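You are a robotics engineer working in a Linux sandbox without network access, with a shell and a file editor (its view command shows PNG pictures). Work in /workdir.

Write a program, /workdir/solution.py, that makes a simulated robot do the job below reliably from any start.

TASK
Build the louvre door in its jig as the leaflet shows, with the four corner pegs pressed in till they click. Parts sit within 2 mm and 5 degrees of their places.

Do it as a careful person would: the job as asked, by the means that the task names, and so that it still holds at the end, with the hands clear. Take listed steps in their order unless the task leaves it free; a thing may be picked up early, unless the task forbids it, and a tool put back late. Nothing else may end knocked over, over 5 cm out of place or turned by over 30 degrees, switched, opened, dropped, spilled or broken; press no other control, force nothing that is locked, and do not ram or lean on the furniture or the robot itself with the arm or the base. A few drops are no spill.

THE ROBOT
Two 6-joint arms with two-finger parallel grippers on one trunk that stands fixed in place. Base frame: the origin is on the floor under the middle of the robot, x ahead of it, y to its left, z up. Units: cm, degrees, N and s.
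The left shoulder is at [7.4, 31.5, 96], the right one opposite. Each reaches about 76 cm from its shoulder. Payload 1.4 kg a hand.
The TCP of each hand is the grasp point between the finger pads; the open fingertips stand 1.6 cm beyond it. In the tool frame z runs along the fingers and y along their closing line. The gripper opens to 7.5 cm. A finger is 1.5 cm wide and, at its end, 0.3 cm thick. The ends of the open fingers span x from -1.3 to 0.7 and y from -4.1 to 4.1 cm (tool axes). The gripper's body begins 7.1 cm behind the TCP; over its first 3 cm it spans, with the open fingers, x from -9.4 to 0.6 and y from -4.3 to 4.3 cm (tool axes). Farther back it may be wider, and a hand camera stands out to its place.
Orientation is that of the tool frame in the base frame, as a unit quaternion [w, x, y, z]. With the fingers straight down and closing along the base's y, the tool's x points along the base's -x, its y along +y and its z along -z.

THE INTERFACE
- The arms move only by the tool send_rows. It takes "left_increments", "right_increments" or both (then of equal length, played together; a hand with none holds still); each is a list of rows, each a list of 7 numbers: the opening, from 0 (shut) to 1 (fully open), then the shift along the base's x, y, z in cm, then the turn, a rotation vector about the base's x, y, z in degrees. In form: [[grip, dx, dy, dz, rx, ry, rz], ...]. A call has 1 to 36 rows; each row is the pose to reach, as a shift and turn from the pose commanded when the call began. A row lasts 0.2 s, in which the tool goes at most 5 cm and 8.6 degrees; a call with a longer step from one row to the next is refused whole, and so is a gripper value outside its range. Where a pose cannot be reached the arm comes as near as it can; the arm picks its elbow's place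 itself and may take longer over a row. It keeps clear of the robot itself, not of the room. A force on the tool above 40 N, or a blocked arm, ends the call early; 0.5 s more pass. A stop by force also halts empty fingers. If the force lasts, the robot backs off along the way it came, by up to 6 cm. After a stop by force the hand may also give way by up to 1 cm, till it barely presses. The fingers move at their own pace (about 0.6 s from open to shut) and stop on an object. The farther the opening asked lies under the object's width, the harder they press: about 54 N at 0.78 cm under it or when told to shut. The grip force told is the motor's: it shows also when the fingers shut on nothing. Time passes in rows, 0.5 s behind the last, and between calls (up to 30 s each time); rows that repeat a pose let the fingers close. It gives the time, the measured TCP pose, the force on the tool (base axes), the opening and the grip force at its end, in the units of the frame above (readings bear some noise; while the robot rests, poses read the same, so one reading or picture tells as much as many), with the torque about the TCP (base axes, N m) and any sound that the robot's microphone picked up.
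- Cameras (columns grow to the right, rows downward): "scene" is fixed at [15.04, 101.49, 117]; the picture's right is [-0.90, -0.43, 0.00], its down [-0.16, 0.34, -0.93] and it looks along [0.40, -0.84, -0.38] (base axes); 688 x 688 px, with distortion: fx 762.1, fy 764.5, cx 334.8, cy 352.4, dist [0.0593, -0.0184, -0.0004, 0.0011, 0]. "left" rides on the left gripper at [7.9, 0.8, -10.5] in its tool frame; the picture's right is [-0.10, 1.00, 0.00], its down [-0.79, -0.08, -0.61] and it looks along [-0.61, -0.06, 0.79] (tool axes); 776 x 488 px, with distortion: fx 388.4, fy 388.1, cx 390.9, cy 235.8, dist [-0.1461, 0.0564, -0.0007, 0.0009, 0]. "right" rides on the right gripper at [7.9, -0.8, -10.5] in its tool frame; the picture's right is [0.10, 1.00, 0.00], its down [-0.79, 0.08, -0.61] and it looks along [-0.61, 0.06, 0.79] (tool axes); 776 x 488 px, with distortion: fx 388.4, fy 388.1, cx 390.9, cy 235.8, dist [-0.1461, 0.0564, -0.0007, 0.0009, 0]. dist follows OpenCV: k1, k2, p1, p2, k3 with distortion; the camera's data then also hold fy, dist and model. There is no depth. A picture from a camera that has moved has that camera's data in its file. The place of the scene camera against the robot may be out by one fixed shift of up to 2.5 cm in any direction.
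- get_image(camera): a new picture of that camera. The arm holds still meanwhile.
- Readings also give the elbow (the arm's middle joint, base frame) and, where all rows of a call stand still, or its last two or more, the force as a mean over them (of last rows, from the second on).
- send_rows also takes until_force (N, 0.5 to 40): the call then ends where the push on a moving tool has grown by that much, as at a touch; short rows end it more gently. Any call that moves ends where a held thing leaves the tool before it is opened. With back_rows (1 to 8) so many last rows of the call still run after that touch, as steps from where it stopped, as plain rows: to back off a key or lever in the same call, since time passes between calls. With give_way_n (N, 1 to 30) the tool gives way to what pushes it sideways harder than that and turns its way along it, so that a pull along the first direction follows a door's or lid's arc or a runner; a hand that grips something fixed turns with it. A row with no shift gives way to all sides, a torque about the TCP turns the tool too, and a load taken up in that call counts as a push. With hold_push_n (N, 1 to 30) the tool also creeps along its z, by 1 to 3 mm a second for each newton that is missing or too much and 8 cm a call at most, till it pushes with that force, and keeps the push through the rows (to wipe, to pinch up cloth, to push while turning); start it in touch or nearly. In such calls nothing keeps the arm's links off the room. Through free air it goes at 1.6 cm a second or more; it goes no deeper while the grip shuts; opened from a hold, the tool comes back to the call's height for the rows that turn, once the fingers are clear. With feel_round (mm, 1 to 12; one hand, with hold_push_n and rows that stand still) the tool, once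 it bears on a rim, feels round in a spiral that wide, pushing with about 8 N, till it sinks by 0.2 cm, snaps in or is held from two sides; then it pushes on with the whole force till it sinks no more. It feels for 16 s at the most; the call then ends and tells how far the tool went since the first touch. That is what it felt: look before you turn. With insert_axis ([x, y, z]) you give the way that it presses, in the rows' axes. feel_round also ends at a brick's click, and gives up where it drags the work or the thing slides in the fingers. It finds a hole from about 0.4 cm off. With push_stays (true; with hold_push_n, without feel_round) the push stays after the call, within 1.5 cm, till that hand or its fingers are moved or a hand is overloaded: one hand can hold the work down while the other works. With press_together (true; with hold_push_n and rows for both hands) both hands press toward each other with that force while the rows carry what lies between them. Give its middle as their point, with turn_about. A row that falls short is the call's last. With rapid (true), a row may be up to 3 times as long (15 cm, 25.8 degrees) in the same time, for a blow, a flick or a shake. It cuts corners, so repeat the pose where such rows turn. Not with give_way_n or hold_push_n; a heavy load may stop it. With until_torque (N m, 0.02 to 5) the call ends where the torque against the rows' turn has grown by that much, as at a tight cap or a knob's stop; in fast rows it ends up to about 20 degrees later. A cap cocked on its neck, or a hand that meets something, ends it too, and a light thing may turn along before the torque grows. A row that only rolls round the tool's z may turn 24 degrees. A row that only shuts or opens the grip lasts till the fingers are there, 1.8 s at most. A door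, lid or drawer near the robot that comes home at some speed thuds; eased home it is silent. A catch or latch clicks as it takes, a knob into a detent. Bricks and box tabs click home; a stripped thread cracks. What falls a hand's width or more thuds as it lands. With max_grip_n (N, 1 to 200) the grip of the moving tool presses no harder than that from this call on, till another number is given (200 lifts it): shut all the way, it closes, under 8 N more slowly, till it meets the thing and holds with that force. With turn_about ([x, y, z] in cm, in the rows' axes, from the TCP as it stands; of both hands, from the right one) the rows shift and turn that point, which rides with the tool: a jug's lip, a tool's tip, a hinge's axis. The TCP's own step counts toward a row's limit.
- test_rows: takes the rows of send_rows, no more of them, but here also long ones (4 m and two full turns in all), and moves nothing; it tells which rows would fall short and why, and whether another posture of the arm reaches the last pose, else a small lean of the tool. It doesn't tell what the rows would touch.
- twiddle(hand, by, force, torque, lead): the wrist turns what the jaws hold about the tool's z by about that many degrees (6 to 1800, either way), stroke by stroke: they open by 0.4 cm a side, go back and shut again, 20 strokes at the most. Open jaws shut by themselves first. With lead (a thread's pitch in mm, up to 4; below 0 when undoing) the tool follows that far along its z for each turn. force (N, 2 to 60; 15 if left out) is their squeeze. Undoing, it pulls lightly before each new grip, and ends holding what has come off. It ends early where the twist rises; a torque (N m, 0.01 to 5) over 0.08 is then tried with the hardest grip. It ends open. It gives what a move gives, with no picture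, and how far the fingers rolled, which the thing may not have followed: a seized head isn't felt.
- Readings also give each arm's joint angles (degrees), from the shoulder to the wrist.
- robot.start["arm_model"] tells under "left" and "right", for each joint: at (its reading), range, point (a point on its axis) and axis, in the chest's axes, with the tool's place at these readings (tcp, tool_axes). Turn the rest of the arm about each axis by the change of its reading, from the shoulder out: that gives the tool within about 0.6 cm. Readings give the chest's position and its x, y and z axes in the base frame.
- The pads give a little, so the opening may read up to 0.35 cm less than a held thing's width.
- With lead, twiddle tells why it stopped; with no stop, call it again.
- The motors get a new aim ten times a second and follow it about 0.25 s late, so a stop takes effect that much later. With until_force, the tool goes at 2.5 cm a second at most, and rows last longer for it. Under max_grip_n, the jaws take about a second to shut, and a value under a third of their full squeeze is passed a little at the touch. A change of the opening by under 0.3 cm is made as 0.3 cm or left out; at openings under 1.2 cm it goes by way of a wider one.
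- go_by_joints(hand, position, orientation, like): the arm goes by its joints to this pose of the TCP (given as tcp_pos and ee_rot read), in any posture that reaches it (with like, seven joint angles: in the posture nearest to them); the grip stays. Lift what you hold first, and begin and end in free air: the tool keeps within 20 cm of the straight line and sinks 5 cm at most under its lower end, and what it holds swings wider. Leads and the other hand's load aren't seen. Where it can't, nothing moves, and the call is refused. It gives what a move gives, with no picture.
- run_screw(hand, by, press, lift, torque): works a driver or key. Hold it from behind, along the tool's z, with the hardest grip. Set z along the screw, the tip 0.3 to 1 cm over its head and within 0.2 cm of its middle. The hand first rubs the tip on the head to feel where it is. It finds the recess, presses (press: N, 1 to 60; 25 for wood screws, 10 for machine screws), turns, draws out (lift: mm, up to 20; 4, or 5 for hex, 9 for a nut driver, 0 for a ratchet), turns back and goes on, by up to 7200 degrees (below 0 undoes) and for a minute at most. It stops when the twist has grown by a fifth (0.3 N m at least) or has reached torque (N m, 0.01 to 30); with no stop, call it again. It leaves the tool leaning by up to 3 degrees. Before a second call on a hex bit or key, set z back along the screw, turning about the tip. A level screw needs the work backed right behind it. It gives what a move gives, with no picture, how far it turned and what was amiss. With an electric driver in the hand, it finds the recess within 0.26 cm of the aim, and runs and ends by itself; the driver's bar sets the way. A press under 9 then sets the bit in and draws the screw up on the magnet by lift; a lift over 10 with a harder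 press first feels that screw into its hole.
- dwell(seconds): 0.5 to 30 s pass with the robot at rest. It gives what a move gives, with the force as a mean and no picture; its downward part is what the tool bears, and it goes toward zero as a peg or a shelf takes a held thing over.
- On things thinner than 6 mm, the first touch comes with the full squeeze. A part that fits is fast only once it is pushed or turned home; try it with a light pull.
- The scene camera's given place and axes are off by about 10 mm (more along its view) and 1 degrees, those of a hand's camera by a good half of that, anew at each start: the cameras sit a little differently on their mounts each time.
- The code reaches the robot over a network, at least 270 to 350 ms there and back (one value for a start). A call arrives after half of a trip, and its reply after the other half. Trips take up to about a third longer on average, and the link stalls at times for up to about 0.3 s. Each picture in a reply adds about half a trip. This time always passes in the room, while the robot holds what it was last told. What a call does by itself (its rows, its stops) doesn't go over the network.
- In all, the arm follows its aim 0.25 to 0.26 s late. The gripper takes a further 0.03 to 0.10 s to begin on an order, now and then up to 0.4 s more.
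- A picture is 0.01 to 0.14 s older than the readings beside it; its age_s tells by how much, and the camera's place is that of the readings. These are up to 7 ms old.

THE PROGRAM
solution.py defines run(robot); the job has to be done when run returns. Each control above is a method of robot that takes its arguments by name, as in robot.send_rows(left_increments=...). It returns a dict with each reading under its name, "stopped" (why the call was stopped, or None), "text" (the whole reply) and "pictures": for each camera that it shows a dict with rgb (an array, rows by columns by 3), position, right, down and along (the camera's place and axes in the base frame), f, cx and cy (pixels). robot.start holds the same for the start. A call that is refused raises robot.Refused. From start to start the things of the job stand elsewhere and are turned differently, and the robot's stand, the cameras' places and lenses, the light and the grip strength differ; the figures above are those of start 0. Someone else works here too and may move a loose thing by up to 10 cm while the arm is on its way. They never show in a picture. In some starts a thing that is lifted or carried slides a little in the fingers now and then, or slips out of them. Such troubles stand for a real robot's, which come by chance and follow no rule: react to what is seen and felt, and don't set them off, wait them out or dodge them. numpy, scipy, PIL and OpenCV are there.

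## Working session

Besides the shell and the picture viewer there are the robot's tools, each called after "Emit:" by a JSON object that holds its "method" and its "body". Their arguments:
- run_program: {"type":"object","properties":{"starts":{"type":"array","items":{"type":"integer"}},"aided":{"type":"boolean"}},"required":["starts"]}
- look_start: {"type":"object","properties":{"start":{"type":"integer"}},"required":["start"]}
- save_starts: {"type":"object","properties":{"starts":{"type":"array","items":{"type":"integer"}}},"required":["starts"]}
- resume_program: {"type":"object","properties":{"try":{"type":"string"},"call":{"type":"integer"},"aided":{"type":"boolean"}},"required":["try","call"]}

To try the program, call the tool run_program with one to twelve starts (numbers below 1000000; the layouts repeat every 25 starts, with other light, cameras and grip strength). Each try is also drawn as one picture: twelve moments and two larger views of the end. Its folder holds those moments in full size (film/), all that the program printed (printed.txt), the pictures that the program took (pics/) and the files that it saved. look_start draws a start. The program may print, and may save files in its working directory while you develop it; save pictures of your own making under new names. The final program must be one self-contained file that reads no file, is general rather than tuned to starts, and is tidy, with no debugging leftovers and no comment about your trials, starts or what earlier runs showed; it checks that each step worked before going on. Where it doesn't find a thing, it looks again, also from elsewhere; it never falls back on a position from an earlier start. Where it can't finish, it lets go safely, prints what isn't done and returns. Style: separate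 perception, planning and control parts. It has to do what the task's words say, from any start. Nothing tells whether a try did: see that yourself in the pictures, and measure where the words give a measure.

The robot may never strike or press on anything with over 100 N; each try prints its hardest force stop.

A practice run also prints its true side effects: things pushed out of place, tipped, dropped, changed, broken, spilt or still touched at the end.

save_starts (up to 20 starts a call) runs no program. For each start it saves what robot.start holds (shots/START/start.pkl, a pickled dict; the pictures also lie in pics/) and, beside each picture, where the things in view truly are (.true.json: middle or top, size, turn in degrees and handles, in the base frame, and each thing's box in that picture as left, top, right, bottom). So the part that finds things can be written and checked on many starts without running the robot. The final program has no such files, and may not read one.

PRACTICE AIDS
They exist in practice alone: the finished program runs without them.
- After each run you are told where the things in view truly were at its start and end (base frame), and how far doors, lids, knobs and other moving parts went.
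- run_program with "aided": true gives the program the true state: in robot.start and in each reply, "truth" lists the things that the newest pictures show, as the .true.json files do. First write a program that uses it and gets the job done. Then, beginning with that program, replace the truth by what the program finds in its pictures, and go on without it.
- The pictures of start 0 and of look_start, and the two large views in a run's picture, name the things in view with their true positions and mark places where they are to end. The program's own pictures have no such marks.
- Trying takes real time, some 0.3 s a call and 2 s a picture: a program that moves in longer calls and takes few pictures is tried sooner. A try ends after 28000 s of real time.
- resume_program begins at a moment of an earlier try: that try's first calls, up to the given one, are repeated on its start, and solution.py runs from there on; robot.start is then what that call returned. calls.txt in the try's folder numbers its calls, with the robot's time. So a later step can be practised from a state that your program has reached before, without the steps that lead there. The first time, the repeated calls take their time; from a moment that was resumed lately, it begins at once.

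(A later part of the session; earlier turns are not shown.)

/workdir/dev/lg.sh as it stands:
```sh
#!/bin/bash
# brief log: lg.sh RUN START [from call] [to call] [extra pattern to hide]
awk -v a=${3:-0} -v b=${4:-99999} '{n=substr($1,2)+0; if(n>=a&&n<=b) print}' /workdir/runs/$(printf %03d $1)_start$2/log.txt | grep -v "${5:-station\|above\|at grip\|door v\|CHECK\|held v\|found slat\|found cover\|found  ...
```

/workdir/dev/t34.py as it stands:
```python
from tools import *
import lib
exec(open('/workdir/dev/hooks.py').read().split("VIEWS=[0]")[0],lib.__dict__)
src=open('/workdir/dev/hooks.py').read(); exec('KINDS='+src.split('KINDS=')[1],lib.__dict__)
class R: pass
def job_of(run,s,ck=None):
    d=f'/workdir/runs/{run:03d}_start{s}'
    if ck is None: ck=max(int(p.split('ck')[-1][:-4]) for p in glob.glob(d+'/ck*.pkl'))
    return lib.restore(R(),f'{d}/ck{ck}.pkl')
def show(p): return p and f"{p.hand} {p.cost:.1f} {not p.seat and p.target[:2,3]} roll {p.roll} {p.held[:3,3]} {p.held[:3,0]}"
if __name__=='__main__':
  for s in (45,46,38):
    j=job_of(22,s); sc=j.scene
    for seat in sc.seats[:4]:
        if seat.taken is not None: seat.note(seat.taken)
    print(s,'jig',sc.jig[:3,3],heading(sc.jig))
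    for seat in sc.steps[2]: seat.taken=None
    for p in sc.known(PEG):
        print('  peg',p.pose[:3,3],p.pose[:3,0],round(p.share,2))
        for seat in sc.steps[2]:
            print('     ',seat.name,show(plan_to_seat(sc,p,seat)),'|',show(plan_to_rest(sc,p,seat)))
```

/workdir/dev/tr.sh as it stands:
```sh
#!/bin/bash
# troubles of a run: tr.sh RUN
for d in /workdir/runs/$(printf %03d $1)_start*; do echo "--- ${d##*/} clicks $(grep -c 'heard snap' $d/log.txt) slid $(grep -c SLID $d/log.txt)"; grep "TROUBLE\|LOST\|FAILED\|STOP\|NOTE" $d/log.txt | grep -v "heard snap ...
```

Emit:
{"method": "run_program", "body": {"starts": [300,306,293,299,313,292]}}

```text
start 300: the program ran to its end; ended at 2153 s after 1106 calls; force stops 0; side effects: none; picture: runs/063_start300/film.png
truly, at the start (base frame, cm): louvre jig middle [48.6, 13.2, 75.8], turned 93.0 degrees; left slotted stile middle [52.5, -5.5, 76.3], turned -90.0 degrees; lapped rail middle [52.5, -18.5, 76.3], turned 0.0 degrees; cover strip middle [50.2, 60.4, 76.0], turned -88.0 degrees; right slotted stile middle [52.5, -11.9, 76.3], turned -90.0 degrees; lapped rail middle [52.5, -24.9, 76.3], turned 0.0 degrees; cover strip middle [50.4, 54.6, 76.0], turned -88.0 degrees; louvre slat middle [36.8, 42.2, 76.4], turned -88.0 degrees; louvre slat middle [39.9, 42.3, 76.4], turned -88.0 degrees; louvre slat middle [43.0, 42.5, 76.4], turned -88.0 degrees; louvre slat middle [46.1, 42.6, 76.4], turned -88.0 degrees; louvre slat middle [49.2, 42.7, 76.4], turned -88.0 degrees; louvre slat middle [52.3, 42.8, 76.4], turned -88.0 degrees; louvre slat middle [55.4, 42.9, 76.4], turned -88.0 degrees; louvre slat middle [58.5, 43.0, 76.4], turned -88.0 degrees; louvre slat middle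 [61.6, 43.1, 76.4], turned -88.0 degrees
truly, at the end (base frame, cm): louvre jig middle [43.2, 14.2, 75.7], turned -96.0 degrees; left slotted stile middle [44.2, 23.9, 77.9], turned -96.0 degrees; lapped rail middle [30.6, 15.4, 77.8], turned 85.0 degrees; cover strip middle [42.3, 4.5, 79.3], turned -96.0 degrees; right slotted stile middle [42.3, 4.5, 77.9], turned -96.0 degrees; lapped rail middle [55.9, 13.0, 78.0], turned -96.0 degrees; cover strip middle [44.2, 23.9, 79.4], turned -96.0 degrees; louvre slat middle [34.3, 15.0, 78.0], turned 85.0 degrees; louvre slat middle [52.2, 13.3, 78.1], turned 85.0 degrees; louvre slat middle [50.2, 13.6, 78.1], turned 85.0 degrees; louvre slat middle [48.2, 13.8, 78.1], turned 85.0 degrees; louvre slat middle [46.2, 14.0, 78.1], turned 85.0 degrees; louvre slat middle [44.2, 14.1, 78.1], turned 85.0 degrees; louvre slat middle [42.2, 14.4, 78.1], turned -95.0 degrees; louvre slat middle [40.2, 14.5, 78.0], turned -95.0 degrees; louvre slat middle [38.3, 14.8, 78.0], turned -95.0 degrees

start 306: the program ran to its end; ended at 1581 s after 815 calls; force stops 0; side effects: none; picture: runs/063_start306/film.png
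truly, at the start (base frame, cm): louvre jig middle [37.5, 4.0, 75.8], turned -90.0 degrees; left slotted stile middle [37.5, -15.5, 76.3], turned -90.0 degrees; lapped rail middle [37.5, -28.5, 76.3], turned 0.0 degrees; cover strip middle [35.7, 47.9, 76.0], turned -84.0 degrees; right slotted stile middle [37.5, -21.9, 76.3], turned -90.0 degrees; lapped rail middle [37.5, -34.9, 76.3], turned 0.0 degrees; cover strip middle [36.4, 42.1, 76.0], turned -84.0 degrees; louvre slat middle [23.9, 28.8, 76.4], turned -84.0 degrees; louvre slat middle [26.9, 29.1, 76.4], turned -84.0 degrees; louvre slat middle [30.0, 29.4, 76.4], turned -84.0 degrees; louvre slat middle [33.1, 29.8, 76.4], turned -84.0 degrees; louvre slat middle [36.2, 30.1, 76.4], turned -84.0 degrees; louvre slat middle [39.3, 30.5, 76.4], turned -84.0 degrees; louvre slat middle [42.3, 30.8, 76.4], turned -84.0 degrees; louvre slat middle [45.4, 31.2, 76.4], turned -84.0 degrees; louvre slat middle [48.5, 31.5, 76.4], turned -84.0 degrees
truly, at the end (base frame, cm): louvre jig middle [40.8, 3.8, 75.8], turned -90.0 degrees; left slotted stile middle [40.8, 13.6, 78.0], turned -90.0 degrees; lapped rail middle [53.5, 3.9, 78.0], turned 90.0 degrees; cover strip middle [40.8, -5.8, 79.4], turned -90.0 degrees; right slotted stile middle [40.8, -5.8, 78.0], turned -90.0 degrees; lapped rail middle [28.1, 3.9, 78.0], turned 90.0 degrees; cover strip middle [40.8, 13.6, 79.4], turned -90.0 degrees; louvre slat middle [31.8, 3.9, 78.2], turned -90.0 degrees; louvre slat middle [49.8, 3.9, 78.2], turned -90.0 degrees; louvre slat middle [47.8, 3.9, 78.2], turned -90.0 degrees; louvre slat middle [45.8, 3.8, 78.2], turned -90.0 degrees; louvre slat middle [43.8, 3.9, 78.2], turned -90.0 degrees; louvre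 slat middle [41.8, 3.8, 78.2], turned -90.0 degrees; louvre slat middle [39.8, 3.9, 78.2], turned -90.0 degrees; louvre slat middle [37.8, 3.9, 78.2], turned -90.0 degrees; louvre slat middle [35.8, 3.9, 78.2], turned -90.0 degrees

start 293: the program ran to its end; ended at 1571 s after 886 calls; force stops 0; side effects: none; picture: runs/063_start293/film.png
truly, at the start (base frame, cm): louvre jig middle [52.5, -1.0, 75.8], turned -90.0 degrees; left slotted stile middle [52.5, -21.5, 76.3], turned -89.0 degrees; lapped rail middle [52.8, -34.5, 76.3], turned 1.0 degrees; cover strip middle [52.5, 42.8, 76.0], turned -95.0 degrees; right slotted stile middle [52.6, -27.9, 76.3], turned -89.0 degrees; lapped rail middle [52.9, -40.9, 76.3], turned 1.0 degrees; cover strip middle [52.0, 37.0, 76.0], turned -95.0 degrees; louvre slat middle [37.0, 26.4, 76.4], turned -95.0 degrees; louvre slat middle [40.1, 26.1, 76.4], turned -95.0 degrees; louvre slat middle [43.2, 25.8, 76.4], turned -95.0 degrees; louvre slat middle [46.3, 25.6, 76.4], turned -95.0 degrees; louvre slat middle [49.4, 25.3, 76.4], turned -95.0 degrees; louvre slat middle [52.5, 25.0, 76.4], turned -95.0 degrees; louvre slat middle [55.5, 24.8, 76.4], turned -95.0 degrees; louvre slat middle [58.6, 24.5, 76.4], turned -95.0 degrees; louvre slat middle [61.7, 24.2, 76.4], turned -95.0 degrees
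truly, at the end (base frame, cm): louvre jig middle [43.8, -2.0, 75.7], turned -93.0 degrees; left slotted stile middle [44.3, 7.7, 77.9], turned -93.0 degrees; lapped rail middle [56.4, -2.6, 78.0], turned 87.0 degrees; cover strip middle [43.2, -11.6, 79.3], turned -93.0 degrees; right slotted stile middle [43.2, -11.6, 77.9], turned -93.0 degrees; lapped rail middle [31.1, -1.2, 77.8], turned 87.0 degrees; cover strip middle [44.3, 7.8, 79.4], turned -93.0 degrees; louvre slat middle [34.8, -1.5, 78.0], turned -93.0 degrees; louvre slat middle [52.7, -2.4, 78.1], turned -93.0 degrees; louvre slat middle [50.7, -2.3, 78.1], turned -93.0 degrees; louvre slat middle [48.7, -2.2, 78.1], turned -93.0 degrees; louvre slat middle [46.8, -2.1, 78.1], turned -93.0 degrees; louvre slat middle [44.8, -1.9, 78.1], turned -93.0 degrees; louvre slat middle [42.8, -1.9, 78.1], turned -93.0 degrees; louvre slat middle [40.8, -1.8, 78.0], turned -93.0 degrees; louvre slat middle [38.8, -1.6, 78.0], turned 87.0 degrees

start 299: the program ran to its end; ended at 1804 s after 882 calls; force stops 0; side effects: none; picture: runs/063_start299/film.png
truly, at the start (base frame, cm): louvre jig middle [32.5, 4.0, 75.8], turned -90.0 degrees; left slotted stile middle [32.5, -15.5, 76.3], turned -90.0 degrees; lapped rail middle [32.5, -28.5, 76.3], turned 0.0 degrees; cover strip middle [30.6, 48.9, 75.8], turned -74.0 degrees; right slotted stile middle [32.5, -21.9, 76.3], turned -90.0 degrees; cover strip middle [33.1, 41.6, 76.0], turned -90.0 degrees; louvre slat middle [19.1, 29.8, 76.4], turned -90.0 degrees; louvre slat middle [22.2, 29.8, 76.4], turned -90.0 degrees; louvre slat middle [25.3, 29.7, 76.4], turned -90.0 degrees; louvre slat middle [28.4, 29.7, 76.4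], turned -90.0 degrees; louvre slat middle [31.5, 29.7, 76.4], turned -90.0 degrees; louvre slat middle [34.6, 29.7, 76.4], turned -90.0 degrees; louvre slat middle [37.7, 29.7, 76.4], turned -90.0 degrees; louvre slat middle [40.8, 29.6, 76.4], turned -90.0 degrees; louvre slat middle [43.9, 29.6, 76.4], turned -90.0 degrees; louvre slat middle [47.0, 29.6, 76.4], turned -90.0 degrees
truly, at the end (base frame, cm): louvre jig middle [40.7, 3.5, 75.8], turned -94.0 degrees; left slotted stile middle [41.3, 13.2, 78.0], turned -93.0 degrees; lapped rail middle [53.4, 2.7, 78.0], turned -94.0 degrees; cover strip middle [40.1, -6.2, 79.4], turned -94.0 degrees; right slotted stile middle [40.1, -6.1, 78.0], turned -94.0 degrees; lapped rail middle [28.0, 4.3, 78.0], turned 86.0 degrees; cover strip middle [41.3, 13.2, 79.4], turned -93.0 degrees; louvre slat middle [33.7, 4.0, 78.2], turned 86.0 degrees; louvre slat middle [35.7, 3.9, 78.2], turned 86.0 degrees; louvre slat middle [31.7, 4.0, 78.2], turned 86.0 degrees; louvre slat middle [49.7, 3.0, 78.2], turned 86.0 degrees; louvre slat middle [47.7, 3.1, 78.2], turned 86.0 degrees; louvre slat middle [45.7, 3.3, 78.2], turned 86.0 degrees; louvre slat middle [43.7, 3.3, 78.2], turned 86.0 degrees; louvre slat middle [41.7, 3.4, 78.2], turned 86.0 degrees; louvre slat middle [39.7, 3.6, 78.2], turned 86.0 degrees

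start 313: the program ran to its end; ended at 1299 s after 715 calls; force stops 0; side effects: none; picture: runs/063_start313/film.png
truly, at the start (base frame, cm): louvre jig middle [52.5, 4.0, 75.8], turned -90.0 degrees; left slotted stile middle [52.5, -15.5, 76.3], turned -90.0 degrees; lapped rail middle [52.5, -28.5, 76.3], turned 0.0 degrees; cover strip middle [53.3, 49.9, 76.0], turned -89.0 degrees; right slotted stile middle [52.5, -21.9, 76.3], turned -90.0 degrees; lapped rail middle [52.5, -34.9, 76.3], turned 0.0 degrees; cover strip middle [53.4, 44.1, 76.0], turned -89.0 degrees; louvre slat middle [39.6, 32.0, 76.4], turned -89.0 degrees; louvre slat middle [42.7, 32.0, 76.4], turned -89.0 degrees; louvre slat middle [45.8, 32.1, 76.4], turned -89.0 degrees; louvre slat middle [48.9, 32.1, 76.4], turned -89.0 degrees; louvre slat middle [52.0, 32.2, 76.4], turned -89.0 degrees; louvre slat middle [55.1, 32.2, 76.4], turned -89.0 degrees; louvre slat middle [58.2, 32.3, 76.4], turned -89.0 degrees; louvre slat middle [61.3, 32.3, 76.4], turned -89.0 degrees; louvre slat middle [64.4, 32.4, 76.4], turned -89.0 degrees
truly, at the end (base frame, cm): louvre jig middle [43.7, 3.8, 75.7], turned -93.0 degrees; left slotted stile middle [44.2, 13.5, 77.9], turned -93.0 degrees; lapped rail middle [56.4, 3.1, 78.0], turned 87.0 degrees; cover strip middle [53.3, 49.9, 76.0], turned -89.0 degrees; right slotted stile middle [43.2, -5.9, 77.9], turned -93.0 degrees; lapped rail middle [31.0, 4.4, 77.8], turned 87.0 degrees; cover strip middle [53.4, 44.1, 76.0], turned -89.0 degrees; louvre slat middle [39.6, 32.0, 76.4], turned -89.0 degrees; louvre slat middle [42.7, 32.0, 76.4], turned -89.0 degrees; louvre slat middle [45.8, 32.1, 76.4],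 turned -89.0 degrees; louvre slat middle [48.9, 32.1, 76.4], turned -89.0 degrees; louvre slat middle [52.0, 32.2, 76.4], turned -89.0 degrees; louvre slat middle [55.1, 32.2, 76.4], turned -89.0 degrees; louvre slat middle [58.2, 32.3, 76.4], turned -89.0 degrees; louvre slat middle [61.3, 32.3, 76.4], turned -89.0 degrees; louvre slat middle [64.4, 32.4, 76.4], turned -89.0 degrees
FAILED the arm was stopped on its way

start 292: the program ran to its end; ended at 1744 s after 903 calls; force stops 0; side effects: none; picture: runs/063_start292/film.png
truly, at the start (base frame, cm): louvre jig middle [32.5, 14.0, 75.8], turned -90.0 degrees; left slotted stile middle [32.4, -6.2, 76.3], turned -88.0 degrees; lapped rail middle [32.8, -19.1, 76.3], turned 2.0 degrees; cover strip middle [32.3, 59.9, 76.0], turned -95.0 degrees; right slotted stile middle [32.6, -12.5, 76.3], turned -88.0 degrees; lapped rail middle [33.0, -25.5, 76.3], turned 2.0 degrees; cover strip middle [31.8, 54.2, 76.0], turned -95.0 degrees; louvre slat middle [16.8, 43.5, 76.4], turned -95.0 degrees; louvre slat middle [19.9, 43.3, 76.4], turned -95.0 degrees; louvre slat middle [23.0, 43.0, 76.4], turned -95.0 degrees; louvre slat middle [26.1, 42.7, 76.4], turned -95.0 degrees; louvre slat middle [29.2, 42.4, 76.4], turned -95.0 degrees; louvre slat middle [32.3, 42.2, 76.4], turned -95.0 degrees; louvre slat middle [35.4, 41.9, 76.4], turned -95.0 degrees; louvre slat middle [38.4, 41.6, 76.4], turned -95.0 degrees; louvre slat middle [41.5, 41.3, 76.4], turned -95.0 degrees
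truly, at the end (base frame, cm): louvre jig middle [43.6, 13.7, 75.8], turned -93.0 degrees; left slotted stile middle [44.1, 23.4, 78.0], turned -93.0 degrees; lapped rail middle [30.9, 14.4, 78.0], turned -93.0 degrees; cover strip middle [43.1, 4.0, 79.4], turned -93.0 degrees; right slotted stile middle [43.0, 4.0, 78.0], turned -93.0 degrees; lapped rail middle [56.3, 13.0, 78.0], turned -93.0 degrees; cover strip middle [44.1, 23.4, 79.4], turned -93.0 degrees; louvre slat middle [36.6, 14.1, 78.2], turned 87.0 degrees; louvre slat middle [38.6, 14.0, 78.2], turned -93.0 degrees; louvre slat middle [40.6, 13.9, 78.2], turned 87.0 degrees; louvre slat middle [34.6, 14.2, 78.2], turned 87.0 degrees; louvre slat middle [52.6, 13.2, 78.2], turned 87.0 degrees; louvre slat middle [50.6, 13.3, 78.2], turned 87.0 degrees; louvre slat middle [48.6, 13.4, 78.2], turned 87.0 degrees; louvre slat middle [46.6, 13.5, 78.2], turned 87.0 degrees; louvre slat middle [44.6, 13.6, 78.2], turned 87.0 degrees
```

```bash
cd /workdir; dev/tr.sh 63 | grep -v "out of reach" | head -60; dev/lg.sh 63 313 480 720 "either\|in seat\|station\|above\|door v\|held v\|haul" | cut -c1-200 | tail -70
```

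```text
--- 063_start292 clicks 4 slid 2
--- 063_start293 clicks 4 slid 0
[93] TROUBLE the jig had to be found anew
[801] TROUBLE the slat 9 does not go in
--- 063_start299 clicks 4 slid 0
[774] STOP 774 stopped in row 8 (left hand): the held thing left the tool; the commanded pose is now the measu
[777] LOST a slat was lost [18.29 30.1 76.36]
[796] TROUBLE no free way for the arm
--- 063_start300 clicks 4 slid 1
[621] LOST a peg was lost [36.75 12.33 77.33]
[979] TROUBLE the slat 9 does not go in
[1017] TROUBLE the slat 9 does not go in
--- 063_start306 clicks 4 slid 2
[63] LOST a left stile was lost [ 37.02 -15.36 76.38]
--- 063_start313 clicks 3 slid 5
[498] TROUBLE the arm was stopped on its way
[539] TROUBLE the arm was stopped on its way
[549] STOP 549 stopped in row 9 (right hand): the arm was blocked; the commanded pose is now the measured one
[580] TROUBLE the arm was stopped on its way
[590] STOP 590 stopped in row 9 (right hand): the arm was blocked; the commanded pose is now the measured one
[621] TROUBLE the arm was stopped on its way
[664] TROUBLE the arm was stopped on its way
[704] TROUBLE the arm was stopped on its way
[483] strained v112 n=171 s=0.83 [ 0.1 -0.15 -0.32 -0.22 -0.08 0.06]
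[483] DEPTH near right peg 0.57 0.88
[488] swivelled [(4, 0.25), (13, 0.72), (5, 0.2), (11, 0.58), (12, 0.31), (9, 0.64)]
[495] strained v115 n=274 s=0.92 [-0.03 -0.15 -0.2 -0.29 -0.03 0.16]
[495] DEPTH near right peg 0.5 0.66
[497] NOTE 497 right hand out of reach, approached as far as the arm can row 23 (row 23: the arm can't take that pose from this posture; short by 1.0 cm and 0.0 degrees) 
[498] TROUBLE the arm was stopped on its way
[511] strained v118 n=280 s=0.95 [ 0.01 -0.2 -0.29 -0.16 0.18 -0.08]
[511] DEPTH near right peg 0.92 1.12
[524] strained v121 n=266 s=0.91 [ 0. -0.18 -0.37 0.03 0.21 -0.19]
[524] DEPTH near right peg 0.7 0.97
[536] strained v124 n=238 s=0.90 [ 0.06 -0.22 -0.29 -0.22 0.07 -0.07]
[536] DEPTH near right peg 0.5 0.7
[538] NOTE 538 right hand out of reach, approached as far as the arm can row 21 (row 21: the arm can't take that pose from this posture; short by 3.5 cm and 0.0 degrees) 
[539] TROUBLE the arm was stopped on its way
[549] STOP 549 stopped in row 9 (right hand): the arm was blocked; the commanded pose is now the measured one
[550] strained v127 n=272 s=0.95 [-0.04 -0.11 -0.08 -0.18 0.21 0.04]
[550] DEPTH near right peg 0.84 0.8
[564] strained v130 n=246 s=0.91 [ 0.05 -0.24 -0.3 -0.23 0.19 -0.04]
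[564] DEPTH near right peg 0.71 0.9
[577] strained v133 n=265 s=0.93 [ 0.02 -0.11 -0.31 0.03 0.16 -0.14]
[577] DEPTH near right peg 0.54 0.77
[579] NOTE 579 right hand out of reach, approached as far as the arm can row 21 (row 21: the arm can't take that pose from this posture; short by 3.5 cm and 0.0 degrees) 
[580] TROUBLE the arm was stopped on its way
[590] STOP 590 stopped in row 9 (right hand): the arm was blocked; the commanded pose is now the measured one
[591] strained v136 n=280 s=0.95 [-0.11 -0.02 -0.06 -0.16 0.16 0.14]
[591] DEPTH near right peg 0.94 0.91
[606] strained v139 n=248 s=0.93 [ 0.05 -0.2 -0.27 -0.16 0.17 -0.05]
[606] DEPTH near right peg 0.93 1.11
[618] strained v142 n=245 s=0.91 [ 0.06 -0.2 -0.29 -0.21 0.17 -0.04]
[618] DEPTH near right peg 0.56 0.74
[620] NOTE 620 right hand out of reach, approached as far as the arm can row 21 (row 21: the arm can't take that pose from this posture; short by 3.3 cm and 0.0 degrees) 
[621] TROUBLE the arm was stopped on its way
[634] strained v145 n=270 s=0.94 [ 0.03 -0.16 -0.29 -0.17 0.19 -0.06]
[634] DEPTH near right peg 0.73 0.91
[647] strained v148 n=248 s=0.92 [ 0.04 -0.22 -0.29 -0.22 0.22 -0.02]
[647] DEPTH near right peg 0.64 0.82
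[661] strained v151 n=252 s=0.94 [ 0.07 -0.2 -0.3 -0.14 0.24 -0.02]
[661] DEPTH near right peg 0.81 1.0
[663] NOTE 663 right hand out of reach, approached as far as the arm can row 22 (row 22: the arm can't take that pose from this posture; short by 3.3 cm and 0.0 degrees) 
[664] TROUBLE the arm was stopped on its way
[676] strained v154 n=273 s=0.95 [ 0.02 -0.17 -0.32 -0.19 0.17 -0.06]
[676] DEPTH near right peg 0.97 1.19
[689] strained v157 n=264 s=0.96 [ 0.03 -0.2 -0.44 -0.26 0.32 -0.07]
[689] DEPTH near right peg 2.01 2.32
[701] strained v160 n=255 s=0.96 [ 0.04 -0.24 -0.42 -0.33 0.26 -0.07]
[701] DEPTH near right peg 1.87 2.16
[703] NOTE 703 right hand out of reach, approached as far as the arm can row 22 (row 22: the arm can't take that pose from this posture; short by 4.0 cm and 0.0 degrees) 
[704] TROUBLE the arm was stopped on its way
[704] FAILED the arm was stopped on its way
[704] CHECKPOINT
[705] NOTE 705 right hand out of reach, approached as far as the arm can row 2 (row 2: the arm can't take that pose from this posture; short by 0.4 cm and 0.0 degrees) [5
[714] laid v161 None
```

```bash
cd /workdir; dev/lg.sh 63 313 410 540 "in seat\|door v" | cut -c1-170 | head -100; grep "NOTE 497" runs/063_start313/log.txt | cut -c150-; ls runs/063_start313/ck*; cat dev/t46.py
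```

```text
[413] laid v98 (34, 0.85, ([ 0.01, -0.07, 0.09, 0. , 0.04, 0.29]))
[413] found peg [36.32 0.22 77.33] yaw -33 tilt 0 share 0.84
[413] == near left peg left cost 3.7 to seat [36.32 0.22 77.33] roll 0 held [-0.34 0. 1.89] [-0.71 -0. 0.71]
[417] either 53 0.88 53 0.88 gain 0 [-0.41 -0.03 0.07 -0.01 -0.81 0.47]
[417] part v99 53 0.88 [-0.37 -0.03 0.05 -0.04 -0.4 0.36]
[420] at grip [-0.34 -0.03 0.31 0.08 -1.48 -0.39]
[426] either 20 0.95 18 0.86 gain -3 [ 0.24 -0.01 -0.08 -0.03 0.19 0.13]
[426] held v101 n=20 s=0.95 [ 0.03 -0. -0.03 -0. 0.22 0.07] 
[428] above [-1.28 -0.29 -0.03 -0.17 -5.14 31.9 ]
[429] station [-0.7 -0.37 0.07 -0.25 -5.09 31.58]
[430] station [-0.31 -0.79 -0.38 -0.25 -4.31 32.58]
[431] station [-0.34 -0.52 -0.31 -0.16 -1.94 16.99]
[432] station [ 0.24 -0.03 -0.26 -0.08 0.31 1.74]
[433] station [ 0.28 0.01 -0.27 0.31 -0.07 0.43]
[434] strained v102 n=119 s=0.89 [-0.05 0.13 0.11 -0.58 -0.54 -0. ]
[434] DEPTH near left peg -0.19 -0.19
[438] RESULT near left peg v103 (29, 0.94, ([ 0.6 , -0.03, -0. , 0.06, 0.03, 0.54]), (-0.32))
[442] press 0.0 [-0.02 -0.05 0.34] [-0.6, 0.3, 1.4]
[443] press 0.9 [-0.08 -0.01 -0.12] [-0.6, 0.7, 2.2]
[444] press 1.4 [-0.17 -0.03 -0.22] [-0.4, 0.0, 6.0]
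[445] press 4.1 [-0.21 0.04 -0.53] [-2.9, 1.6, 5.4]
[446] press 5.6 [-0.24 0.05 -0.63] [-0.6, 0.5, 8.2]
[447] press 8.3 [-0.25 0.05 -0.7 ] [-0.6, 1.4, 10.2]
[448] NOTE 448 heard snap
[448] press 11.2 [-0.28 -0. -1.06] [0.6, 0.4, 10.9]
[451] RESULT near left peg v105 (25, 0.71, ([ 1.68, -0.01, -0.03, 0.06, -0.53, 0.3 ]), (-0.31))
[451] CHECKPOINT
[451] == near right peg right cost 12.8 to seat [ 62.28 -47.61 75.16] roll 0 held [-0.32 0. 1.92] [-0.71 0. 0.71]
[454] either 47 0.78 45 0.75 gain -3 [-0.21 -0.8 -0.47 -0.06 1.7 1.56]
[454] part v106 47 0.78 [-0.25 -0.8 -0.45 -0.22 1.73 1.36]
[457] at grip [ 0.21 0.13 0.15 -0.22 -0.31 -0.04]
[463] either 13 0.81 16 0.94 gain 4 [ 0.49 -0. -0.26 -0.01 0.22 -0.11]
[463] held v108 n=13 s=0.81 [-0.06 0.01 -0.16 0. 0.21 -0.04] 
[464] above [ -1.26 0.34 -0.12 -0.12 -15.35 -27.97]
[465] station [ -0.9 0.64 -0.25 -0.25 -14.88 -26.91]
[466] station [ -0.38 1.09 -0.6 -0.05 -15.29 -28.09]
[467] station [ -0.58 0.93 -0.49 -0.03 -7.51 -13.59]
[468] station [-0.71 0.53 -0.36 -0.03 0.85 1.07]
[469] station [-0.54 0.48 -0.29 -0.25 0.86 1.58]
[470] strained v109 n=182 s=0.88 [ 0.28 -0.22 -0.27 -0.23 -0.12 -0.01]
[470] DEPTH near right peg 0.55 0.84
[475] either 10 0.56 10 0.59 gain 1 [ 0.1 -0.01 -0.01 -0.01 -1.21 0.01]
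[475] held v111 n=10 s=0.56 [-0.03 -0.01 -0.04 -0.01 0.01 0.02] 
[477] above [ -1.17 0.42 -0.58 0.05 -15.23 -27.91]
[478] station [ -0.59 0.39 -0.42 0.03 -15.32 -27.69]
[479] station [ -0.33 0.68 -0.66 0.36 -16.05 -29.21]
[480] station [ -0.55 0.48 -0.61 0.02 -7.95 -14.7 ]
[481] station [-0.79 0.22 -0.47 0.15 0.31 0.4 ]
[482] station [-0.56 0.21 -0.43 -0.04 0.82 1.29]
[483] strained v112 n=171 s=0.83 [ 0.1 -0.15 -0.32 -0.22 -0.08 0.06]
[483] DEPTH near right peg 0.57 0.88
[488] either 5 0.26 9 0.41 gain 5 [ 0.43 -0.03 0.05 -0.06 -5.34 -0.08]
[488] swivelled [(4, 0.25), (13, 0.72), (5, 0.2), (11, 0.58), (12, 0.31), (9, 0.64)]
[488] held v114 n=13 s=0.72 [ 0.49 -0.01 0.39 -0.01 -22.96 -0.42] SLID
[489] above [ -1.27 0.61 0.02 0.02 -15.53 -28.1 ]
[490] station [ -0.29 0.56 0.01 0.01 -15.52 -28.1 ]
[491] station [ 0.11 0.85 -0.21 0.38 -15.02 -29.41]
[492] station [ -0.24 0.62 -0.25 -0.08 -7.72 -15.23]
[493] station [-0.55 0.29 -0.02 0.06 0.83 -0.22]
[494] station [-0.48 0.1 0.11 0.23 1.29 0.38]
[495] strained v115 n=274 s=0.92 [-0.03 -0.15 -0.2 -0.29 -0.03 0.16]
[495] DEPTH near right peg 0.5 0.66
[497] NOTE 497 right hand out of reach, approached as far as the arm can row 23 (row 23: the arm can't take that pose from this posture; short by 1.0 cm and 0.0 degrees) 
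[498] TROUBLE the arm was stopped on its way
[502] either 11 0.58 15 0.88 gain 8 [ 0.21 0.01 0.07 0.04 -8.68 -0.19]
[502] held v117 n=15 s=0.88 [ 0.21 0.01 0.07 0.04 -8.68 -0.19] SLID
[505] above [ -1.24 0.07 -0.01 0.23 -15.55 -27.96]
[506] station [ -0.4 0.11 0.07 0.22 -15.54 -27.97]
[507] station [ 0.07 0.24 -0.11 0.56 -16.1 -29.51]
[508] station [ -0.26 0.23 -0.09 0.21 -8.22 -14.91]
[509] station [-0.82 -0.29 0.24 -0.44 -0.88 -1.27]
[510] station [-0.92 -0.45 0.25 -1.56 -0.7 -1.51]
[511] strained v118 n=280 s=0.95 [ 0.01 -0.2 -0.29 -0.16 0.18 -0.08]
[511] DEPTH near right peg 0.92 1.12
[516] either 16 0.89 16 0.84 gain -1 [ 0.14 0.01 -0.13 0.03 -0.34 -0.08]
[516] held v120 n=16 s=0.89 [ 0.01 0. -0.01 0. -0.05 -0.04] 
[518] above [ -1.38 0.36 -0.13 0.14 -15.78 -27.89]
[519] station [ -0.33 0.32 -0.11 0.13 -15.76 -27.89]
[520] station [ 0.02 0.57 -0.25 0.44 -16.09 -29.59]
[521] station [ -0.27 0.5 -0.28 -0.14 -7.88 -14.85]
[522] station [-0.98 0.12 0.1 -0.66 -0.7 -0.77]
[523] station [-0.69 -0.14 -0.03 -1.56 -1.17 -1.46]
[524] strained v121 n=266 s=0.91 [ 0. -0.18 -0.37 0.03 0.21 -0.19]
[524] DEPTH near right peg 0.7 0.97
[529] either 16 0.89 17 0.89 gain 1 [ 0.15 0.01 -0.12 0.03 -0.7 -0.13]
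[529] held v123 n=16 s=0.89 [ 0.01 0. -0.01 0. -0.04 -0.04] 
[530] above [ -1.27 0.65 -0.28 0.13 -15.47 -28. ]
[531] station [ -0.32 0.63 -0.3 0.12 -15.46 -28.01]
[532] station [ 0.11 0.8 -0.42 0.52 -15.48 -29.33]
[533] station [ 0.23 0.88 -0.75 -0.33 -8.55 -15.48]
[534] station [-0.88 0.51 -0.31 -0.93 -0.57 -0.79]
[535] station [-0.52 0.33 -0.45 -1.78 -0.67 -2.04]
[536] strained v124 n=238 s=0.90 [ 0.06 -0.22 -0.29 -0.22 0.07 -0.07]
[536] DEPTH near right peg 0.5 0.7
[538] NOTE 538 right hand out of reach, approached as far as the arm can row 21 (row 21: the arm can't take that pose from this posture; short by 3.5 cm and 0.0 degrees) 
[539] TROUBLE the arm was stopped on its way
1.0 cm and 0.0 degrees) [61.77, -44.7, 81.67] [0.194, 0.503, 0.838, -0.083] [-13.3, 78.0, 0.0, 16.2, 66.9, 105.7, 46.1]
runs/063_start313/ck125.pkl
runs/063_start313/ck153.pkl
runs/063_start313/ck182.pkl
runs/063_start313/ck212.pkl
runs/063_start313/ck315.pkl
runs/063_start313/ck375.pkl
runs/063_start313/ck451.pkl
runs/063_start313/ck53.pkl
runs/063_start313/ck704.pkl
from t34 import *
# run:start:view:x:y:z  -> picture with the expected place marked
ims=[]
for a in sys.argv[1:]:
    r,s,k,*p=a.split(':'); v=load_view((int(r),int(s)),int(k)); i=v.rgb.copy(); cv2.putText(i,':'.join((r,s,k)),(5,480),0,.7,(255,0,255),2)
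    if p: cv2.circle(i,tuple(v.pixels(np.array(p,float)).round().astype(int)),3,(0,255,255),-1)
    ims.append(i[:, 90:690])
save('/tmp/a.png',ims,3)
```

```bash
cd /workdir; cat src/j_handler.py
```

```text
# ======================================================================================
# Control: taking, laying down, inserting and pressing parts, and shifting the jig
# ======================================================================================

class Lost(Trouble):
    """A part is not where it should be."""

    def __init__(self, kind, near):
        super().__init__(f"a {kind.name} was lost")
        self.kind, self.near = kind, near


class Handler:
    def __init__(self, rig, scout):
        self.rig, self.scout, self.scene = rig, scout, rig.scene
        self.strokes, self.barred = 0, []

    def pick(self, plan, by_touch=True):
        """Take the part and lift it; from then on plan.held is its pose in the tool frame."""
        scene, part, kind = self.scene, plan.part, plan.part.kind
        away = part.way_out
        hover = shift(*away * HOVER) @ part.pose @ inverse(plan.held)
        if kind is STRIP and self.rig.can_go(plan.hand, hover @ shift(2.4), plan.opening):
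            hover = hover @ shift(2.4)  # from there both its ends are in view
        arm = self.rig.go(plan.hand, hover, plan.opening)
        place = scene.sight_close(arm.look(), part, scene.obstacles(part))
        scene.parts.remove(part)
        if place is None and not part.sought:
            raise Lost(kind, part.pose[:3, 3])
        if place is None and kind is not PEG:
            raise Trouble(f"what looked like a {kind.name} is none")
        part.pose = part.pose if place is None else place
        tool = part.pose @ inverse(plan.held)
        above = shift(*away * (kind.grip_depth + 0.5)) @ tool
        arm.move(above)
        arm.settle(above, tolerance=0.18)
        on_ground = abs(part.pose[2, 0]) < 0.7 if kind is PEG else away is UP and tilt(part.pose) > 20
        if on_ground and by_touch:  # the ground tells the height, unless it is far lower: a long part may bridge a gap
            lower = arm.touch_down(tool)
            part.pose = shift(z=-lower * (kind is PEG or lower < 0.5)) @ part.pose
        else:
            arm.move(tool, step=0.8)
            arm.settle(tool, tolerance=0.2, tries=2)
        LOG("    at grip", to_twist(inverse(tool) @ arm.tool))  # dev
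        if on_ground and kind is STRIP or plan.roll and kind is SLAT:
            arm.grip(0, max_grip_n=3)
            LOG(f"    light width {arm.width:.2f}", to_twist(inverse(tool) @ arm.tool))  # dev
        plan.held = centred(kind, inverse(arm.tool) @ part.pose)
        if plan.roll and kind is SLAT:
            arm.trace(loosening(part, tool, plan.roll) @ tool, step=0.5)
        arm.grip(0, max_grip_n=200)
        if not arm.holds(plan.width):
            LOG(f"    width {arm.width:.2f}")  # dev
            scene.failed_grips.append(tool)
            arm.grip(max(plan.opening, arm.width + 0.6))
            arm.move(shift(*away * HOVER) @ tool)
            raise Lost(kind, part.pose[:3, 3])
        scene.load = plan
        scene.vacated.setdefault(kind, []).append(part.pose)
        arm.move(shift(*away * HOVER) @ tool, step=1.2)
        if kind is SLAT and plan.width < 1 or kind is not PEG and scene.over_jig(part.pose):
            part.pose = spare_place(scene, plan)
        self.check_load()

    def check_load(self):
        load = self.scene.load
        arm = self.rig.arms[load.hand]
        if arm.width < load.width - 0.4:
            self.scene.load = None
            raise Lost(load.part.kind, (arm.tool @ load.held)[:3, 3])

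    def carry(self, tool):
        """Bring the held part to this pose of the tool, and see how it sits in the fingers; gives the picture."""
        scene, load = self.scene, self.scene.load
        arm = self.rig.go(load.hand, shift(z=1.0) @ tool @ shift(-1.2 if load.part.kind is SLAT else 1.0, 0.6, 0))
        before = arm.look()
        arm.move(tool)
        view = arm.look()
        self.check_load()
        load.has_slid |= scene.sight_load(view.in_common(before))
        return view

    def hand_over(self, seat):
        """Let the other hand take the held part, in a way that suits this seat."""
        scene, load = self.scene, self.scene.load
        plan = plan_hand_over(scene, load, seat)
        if plan is None:
            self.put_back()
            raise Trouble(f"the {seat.name} cannot be handed over")
        LOG("== hand over", round(plan.cost, 1), plan.part.pose[:3, 3], (plan.part.pose @ inverse(load.held))[:3, 2], (plan.part.pose @ inverse(plan.held))[:3, 2], "held", plan.held[:3, 3], plan.held[:3, 0])  # dev
        self.carry(plan.part.pose @ inverse(load.held))
        giver, taker = self.rig.arms[load.hand], self.rig.arms[plan.hand]
        swivel = carry_spread(spread(0, 0, 0, 0, 1.8, 0), inverse(load.held) @ shift(z=1.0))
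        part = Part(seat.kind, giver.tool @ load.held, spread(0.5, 0.5, 0.5, 4, 0.9, 0.9) + swivel)
        others, tool = gripper_blocks(load.width).moved(giver.tool), part.pose @ inverse(plan.held)
        self.rig.join(plan.hand, tool @ shift(z=-DRAW_BACK), plan.opening, part.blocks)
        for back in (HOVER + 2, HOVER - 1):
            taker.move(tool @ shift(z=-back))
            place = scene.sight_close(taker.look(), part, others.moved(part.pose @ inverse(giver.tool @ load.held)))
            if place is None:
                taker.move(tool @ shift(z=-DRAW_BACK))
                raise Trouble(f"the {seat.name} is not seen in the other hand")
            part.pose, part.cov, tool = place, spread(0.1, 0.1, 0.1, 1, 0.6, 0.6), place @ inverse(plan.held)
        taker.settle(tool @ shift(z=-2.2), tolerance=0.18)
        taker.move(tool, step=0.8)
        taker.settle(tool, tolerance=0.2, tries=2)
        plan.held = centred(seat.kind, inverse(taker.tool) @ part.pose)
        LOG("    at grip", to_twist(inverse(tool) @ taker.tool))  # dev
        taker.grip(0, max_grip_n=200)
        taken = taker.holds(plan.width)
        leaver = giver if taken else taker
        leaver.grip(leaver.width + 1.6)
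        leaver.move(leaver.tool @ shift(z=-DRAW_BACK))
        if not taken:
            raise Trouble(f"the other hand did not get hold of the {seat.name}")
        plan.part.pose, scene.load = spare_place(scene, plan), plan
        self.check_load()

    def sight_target(self, tool, sure):
        """Look at the held part and at the door from this pose; gives the picture and the jig's pose as it shows it."""
        view = self.carry(tool)
        return view, self.scout.sight_jig(view, 0.5 if sure else 0.7)

    def release(self, away):
        """Ease off, open and draw back this way."""
        load, self.scene.load = self.scene.load, None
        arm = self.rig.arms[load.hand]
        tool = arm.tool
        arm.move(tool)
        arm.grip(load.width + (0.5 if load.part.kind is SLAT else 1.2))
        arm.move(shift(*away * HOVER) @ tool, step=1.0)
        return arm.look()

    def lay_down(self, place):
        """Put the held part down with this pose, and see how it has come to lie."""
        load, kind = self.scene.load, self.scene.load.part.kind
        arm = self.rig.go(load.hand, shift(z=HOVER / 2) @ place @ inverse(load.held))
        arm.settle(shift(z=HOVER / 2) @ place @ inverse(load.held))
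        arm.move(shift(z=-0.35) @ place @ inverse(load.held), step=0.7)
        self.check_load()
        view = self.release(UP)
        cov = spread(0.4, 0.8, 0.04, 0.5, 0.5, 1 + 10 / kind.size[0])
        part = Part(kind, place, carry_spread(cov, inverse(place) @ level(place)))
        fit = self.scene.follow(part, [view], self.scene.obstacles())
        LOG(f"    laid v{view.number}", fit and (fit.count, round(fit.share, 2), to_twist(inverse(place) @ fit.pose)))  # dev
        if fit is None:
            raise Lost(kind, place[:3, 3])
        self.scene.add(part)

    def relay(self, sure):
        """Lay the held part on the jig's panel."""
        load = self.scene.load
        _, jig = self.sight_target(shift(z=HOVER) @ self.scene.jig @ load.target @ inverse(load.held), sure)
        self.lay_down(jig @ load.target)

    def put_back(self):
        """Put the held part down where it was taken."""
        load = self.scene.load
        self.carry(shift(z=HOVER) @ load.part.pose @ inverse(load.held))
        self.lay_down(load.part.pose)

    def insert(self, sure):
        """Lead the held part into its seat and let go of it there."""
        scene, load = self.scene, self.scene.load
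        seat, kind = load.seat, load.part.kind

        def home():
            return seat.turned_like(seat.pose, load.target)

        def stations(jig):
            return jig @ seat.stations(home() @ inverse(load.held))
        def off():  # dev
            t, p = jig @ home(), arm.tool @ load.held  # dev
            s = (jig @ seat.pose)[:3, :3]  # dev
            return np.r_[s.T @ (p[:3, 3] - t[:3, 3]), s.T @ rotvec(p[:3, :3] @ t[:3, :3].T)]  # dev

        arm = self.rig.arms[load.hand]
        aside = shift(-1.8 * (kind is SLAT))  # a slat's pale end is seen best against the dark panel
        # A slat that hangs up swivels in the fingers, and has to be taken anew.
        for _ in range({SLAT: 1, PEG: 3, STRIP: 3}.get(kind, 2)):
            view, jig = self.sight_target(shift(z=1.0) @ stations(scene.jig)[0] @ aside, sure)
            scene.sight_guides(view, jig, seat)
            above, *onward = path = stations(jig)
            if load.has_slid and not all(map(arm.reaches, path)):
                break
            arm.move(above, step=0.8)
            arm.settle(above, apply(load.held, kind.corners), tolerance=0.15)
            LOG("   above  ", off())  # dev
            for count, tool in enumerate(onward):
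                if not (arm.push(tool, -3 * UP) if kind is PEG and count else arm.move(tool, step=0.4)):
                    break
                LOG("   station", off())  # dev
            self.check_load()
            shown, away = scene.sight_strained(arm.look()), jig[:3, :3] @ seat.way_out
            LOG("   DEPTH", seat.name, round(seat.height_of(inverse(jig) @ arm.tool @ load.held), 2), shown is not None and round(seat.height_of(inverse(shown) @ arm.tool @ load.held), 2))  # dev
            if seat.height_of(inverse(jig if shown is None else shown) @ arm.tool @ load.held) < seat.drop:
                seat.note(seat.pose)
                return self.release(away)
            seat.misses += 1
            arm.move(shift(*away * ((above - arm.tool)[:3, 3] @ away + 1)) @ arm.tool, step=0.8)
        self.put_back()
        raise Trouble(f"the {seat.name} does not go in")

    def press(self, point):
        """Press on a point of the door with the shut fingertips; gives a picture from there and whether it clicked."""
        hand, tool = plan_press(self.scene, point)
        arm = self.rig.go(hand, shift(z=3) @ self.scene.jig @ tool, opening=0)
        tool = self.scout.sight_jig(arm.look()) @ tool
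        arm.move(shift(z=0.7) @ tool)
        arm.settle(shift(z=0.7) @ tool)
        clicked = arm.press(tool)
        arm.move(arm.tool, step=1.0)
        arm.move(shift(z=3) @ tool, step=1.0)
        return arm.look(), clicked

    def slide(self, part, way):
        """Slide a part this way with the shut fingertips on its top, and see where it has got to."""
        scene, ahead, (_, _, height) = self.scene, way / np.linalg.norm(way), rest_frames(part)[0]
        hand, tool = plan_press(scene, apply(inverse(scene.jig), part.pose[:3, 3] + height * UP - 0.5 * ahead))
        tool = scene.jig @ tool
        arm = self.rig.go(hand, shift(z=3) @ tool, opening=0)
        arm.settle(shift(z=1) @ tool)
        tool = shift(z=-arm.touch_down(tool)) @ tool
        for share in np.linspace(0, 1, 5):
            arm.push(shift(*share * (way + 0.3 * ahead)) @ tool, 3 * (share > 0) * ahead - 7 * UP)
            LOG("   slide", (arm.tool - tool)[:3] @ FINGERTIPS[:, 3], arm.force)  # dev
        arm.move(arm.tool)
        arm.move(shift(z=3) @ arm.tool, step=1.0)
        scene.parts.remove(part)
        self.scout.search(part.kind, part.pose[:3, 3] + way)

    def grasp_jig(self, arm, tool):
        """From above, see where the jig is and grip it with this tool pose in its frame; gives its pose or None."""
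        jig = self.scene.sight_jig(arm.look())
        if jig is not None:
            arm.move(shift(z=2) @ jig @ tool)
            arm.settle(shift(z=2) @ jig @ tool)
            arm.move(jig @ tool, step=0.8)
            arm.settle(jig @ tool, tolerance=0.2, tries=2)
            arm.grip(0, max_grip_n=200)
        return jig

    def turn_jig(self):
        """Lift the empty jig with both hands and turn it toward the way that the leaflet shows it."""
        scene, arms, opening = self.scene, self.rig.arms, CORNER_WIDTH + 1.2
        paths = plan_turn(scene)
        if paths is None:
            raise Trouble("the jig cannot be turned round")
        grips = {hand: inverse(scene.jig) @ path[0] for hand, path in paths.items()}
        self.rig.go("right", shift(z=HOVER) @ paths["right"][0], opening)
        self.rig.join("left", shift(z=HOVER) @ paths["left"][0], opening)
        try:
            if all(self.grasp_jig(arm, grips[hand]) is not None and arm.holds(CORNER_WIDTH)
                   for hand, arm in arms.items()):
                paths = {hand: path @ inverse(path[0]) @ arms[hand].tool for hand, path in paths.items()}
                send({arms[hand]: list(map(arms[hand].as_read, path)) for hand, path in paths.items()})
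                for hand, arm in arms.items():
                    LOG("   turned", hand, round(arm.width, 2), to_twist(inverse(paths[hand][-1]) @ arm.tool), arm.force)  # dev
                    if arm.holds(CORNER_WIDTH):
                        arm.move(shift(z=(paths[hand][-1] - arm.tool)[2, 3]) @ arm.tool, step=0.8)
                        scene.calibration.forget_jig(arm.tool @ inverse(grips[hand]))
        finally:
            for arm in arms.values():
                arm.grip(opening)
                arm.move(shift(z=HOVER) @ arm.tool, step=1.0)
        self.scout.find_jig("left")

    def shift_jig(self, seat):
        """Slide the jig on its mat, stroke by stroke, to where the arms reach this seat."""
        scene = self.scene
        for tolerance in (1.6, 1.0, 1.0, 1.2, 1.6):
            goal, free = working_place(scene, seat), [hand for hand in HANDS if self.rig.carried(hand) is None]
            if jig_miss(scene.jig, goal) < tolerance or sum(jig_miss(place, goal) < 1.5 for place in self.barred) > 1:
                return
            if self.strokes > 24 or not (stroke := plan_haul(scene, goal, free)):
                return
            LOG("   jig", scene.jig[:2, 3], round(heading(scene.jig), 1), "miss", round(jig_miss(scene.jig, goal), 1))  # dev
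            hand, tool, opening, end = stroke
            self.strokes += 1
            arm = self.rig.go(hand, shift(z=HOVER) @ scene.jig @ tool, opening)
            jig = self.grasp_jig(arm, tool)
            if jig is not None:
                held = inverse(arm.tool) @ jig
                if arm.haul(end @ inverse(jig @ tool) @ arm.tool):
                    self.barred.append(goal)
                scene.calibration.forget_jig(arm.tool @ held)
                arm.grip(opening)
                arm.move(shift(z=HOVER) @ arm.tool, step=1.0)
            self.scout.find_jig(hand)
```

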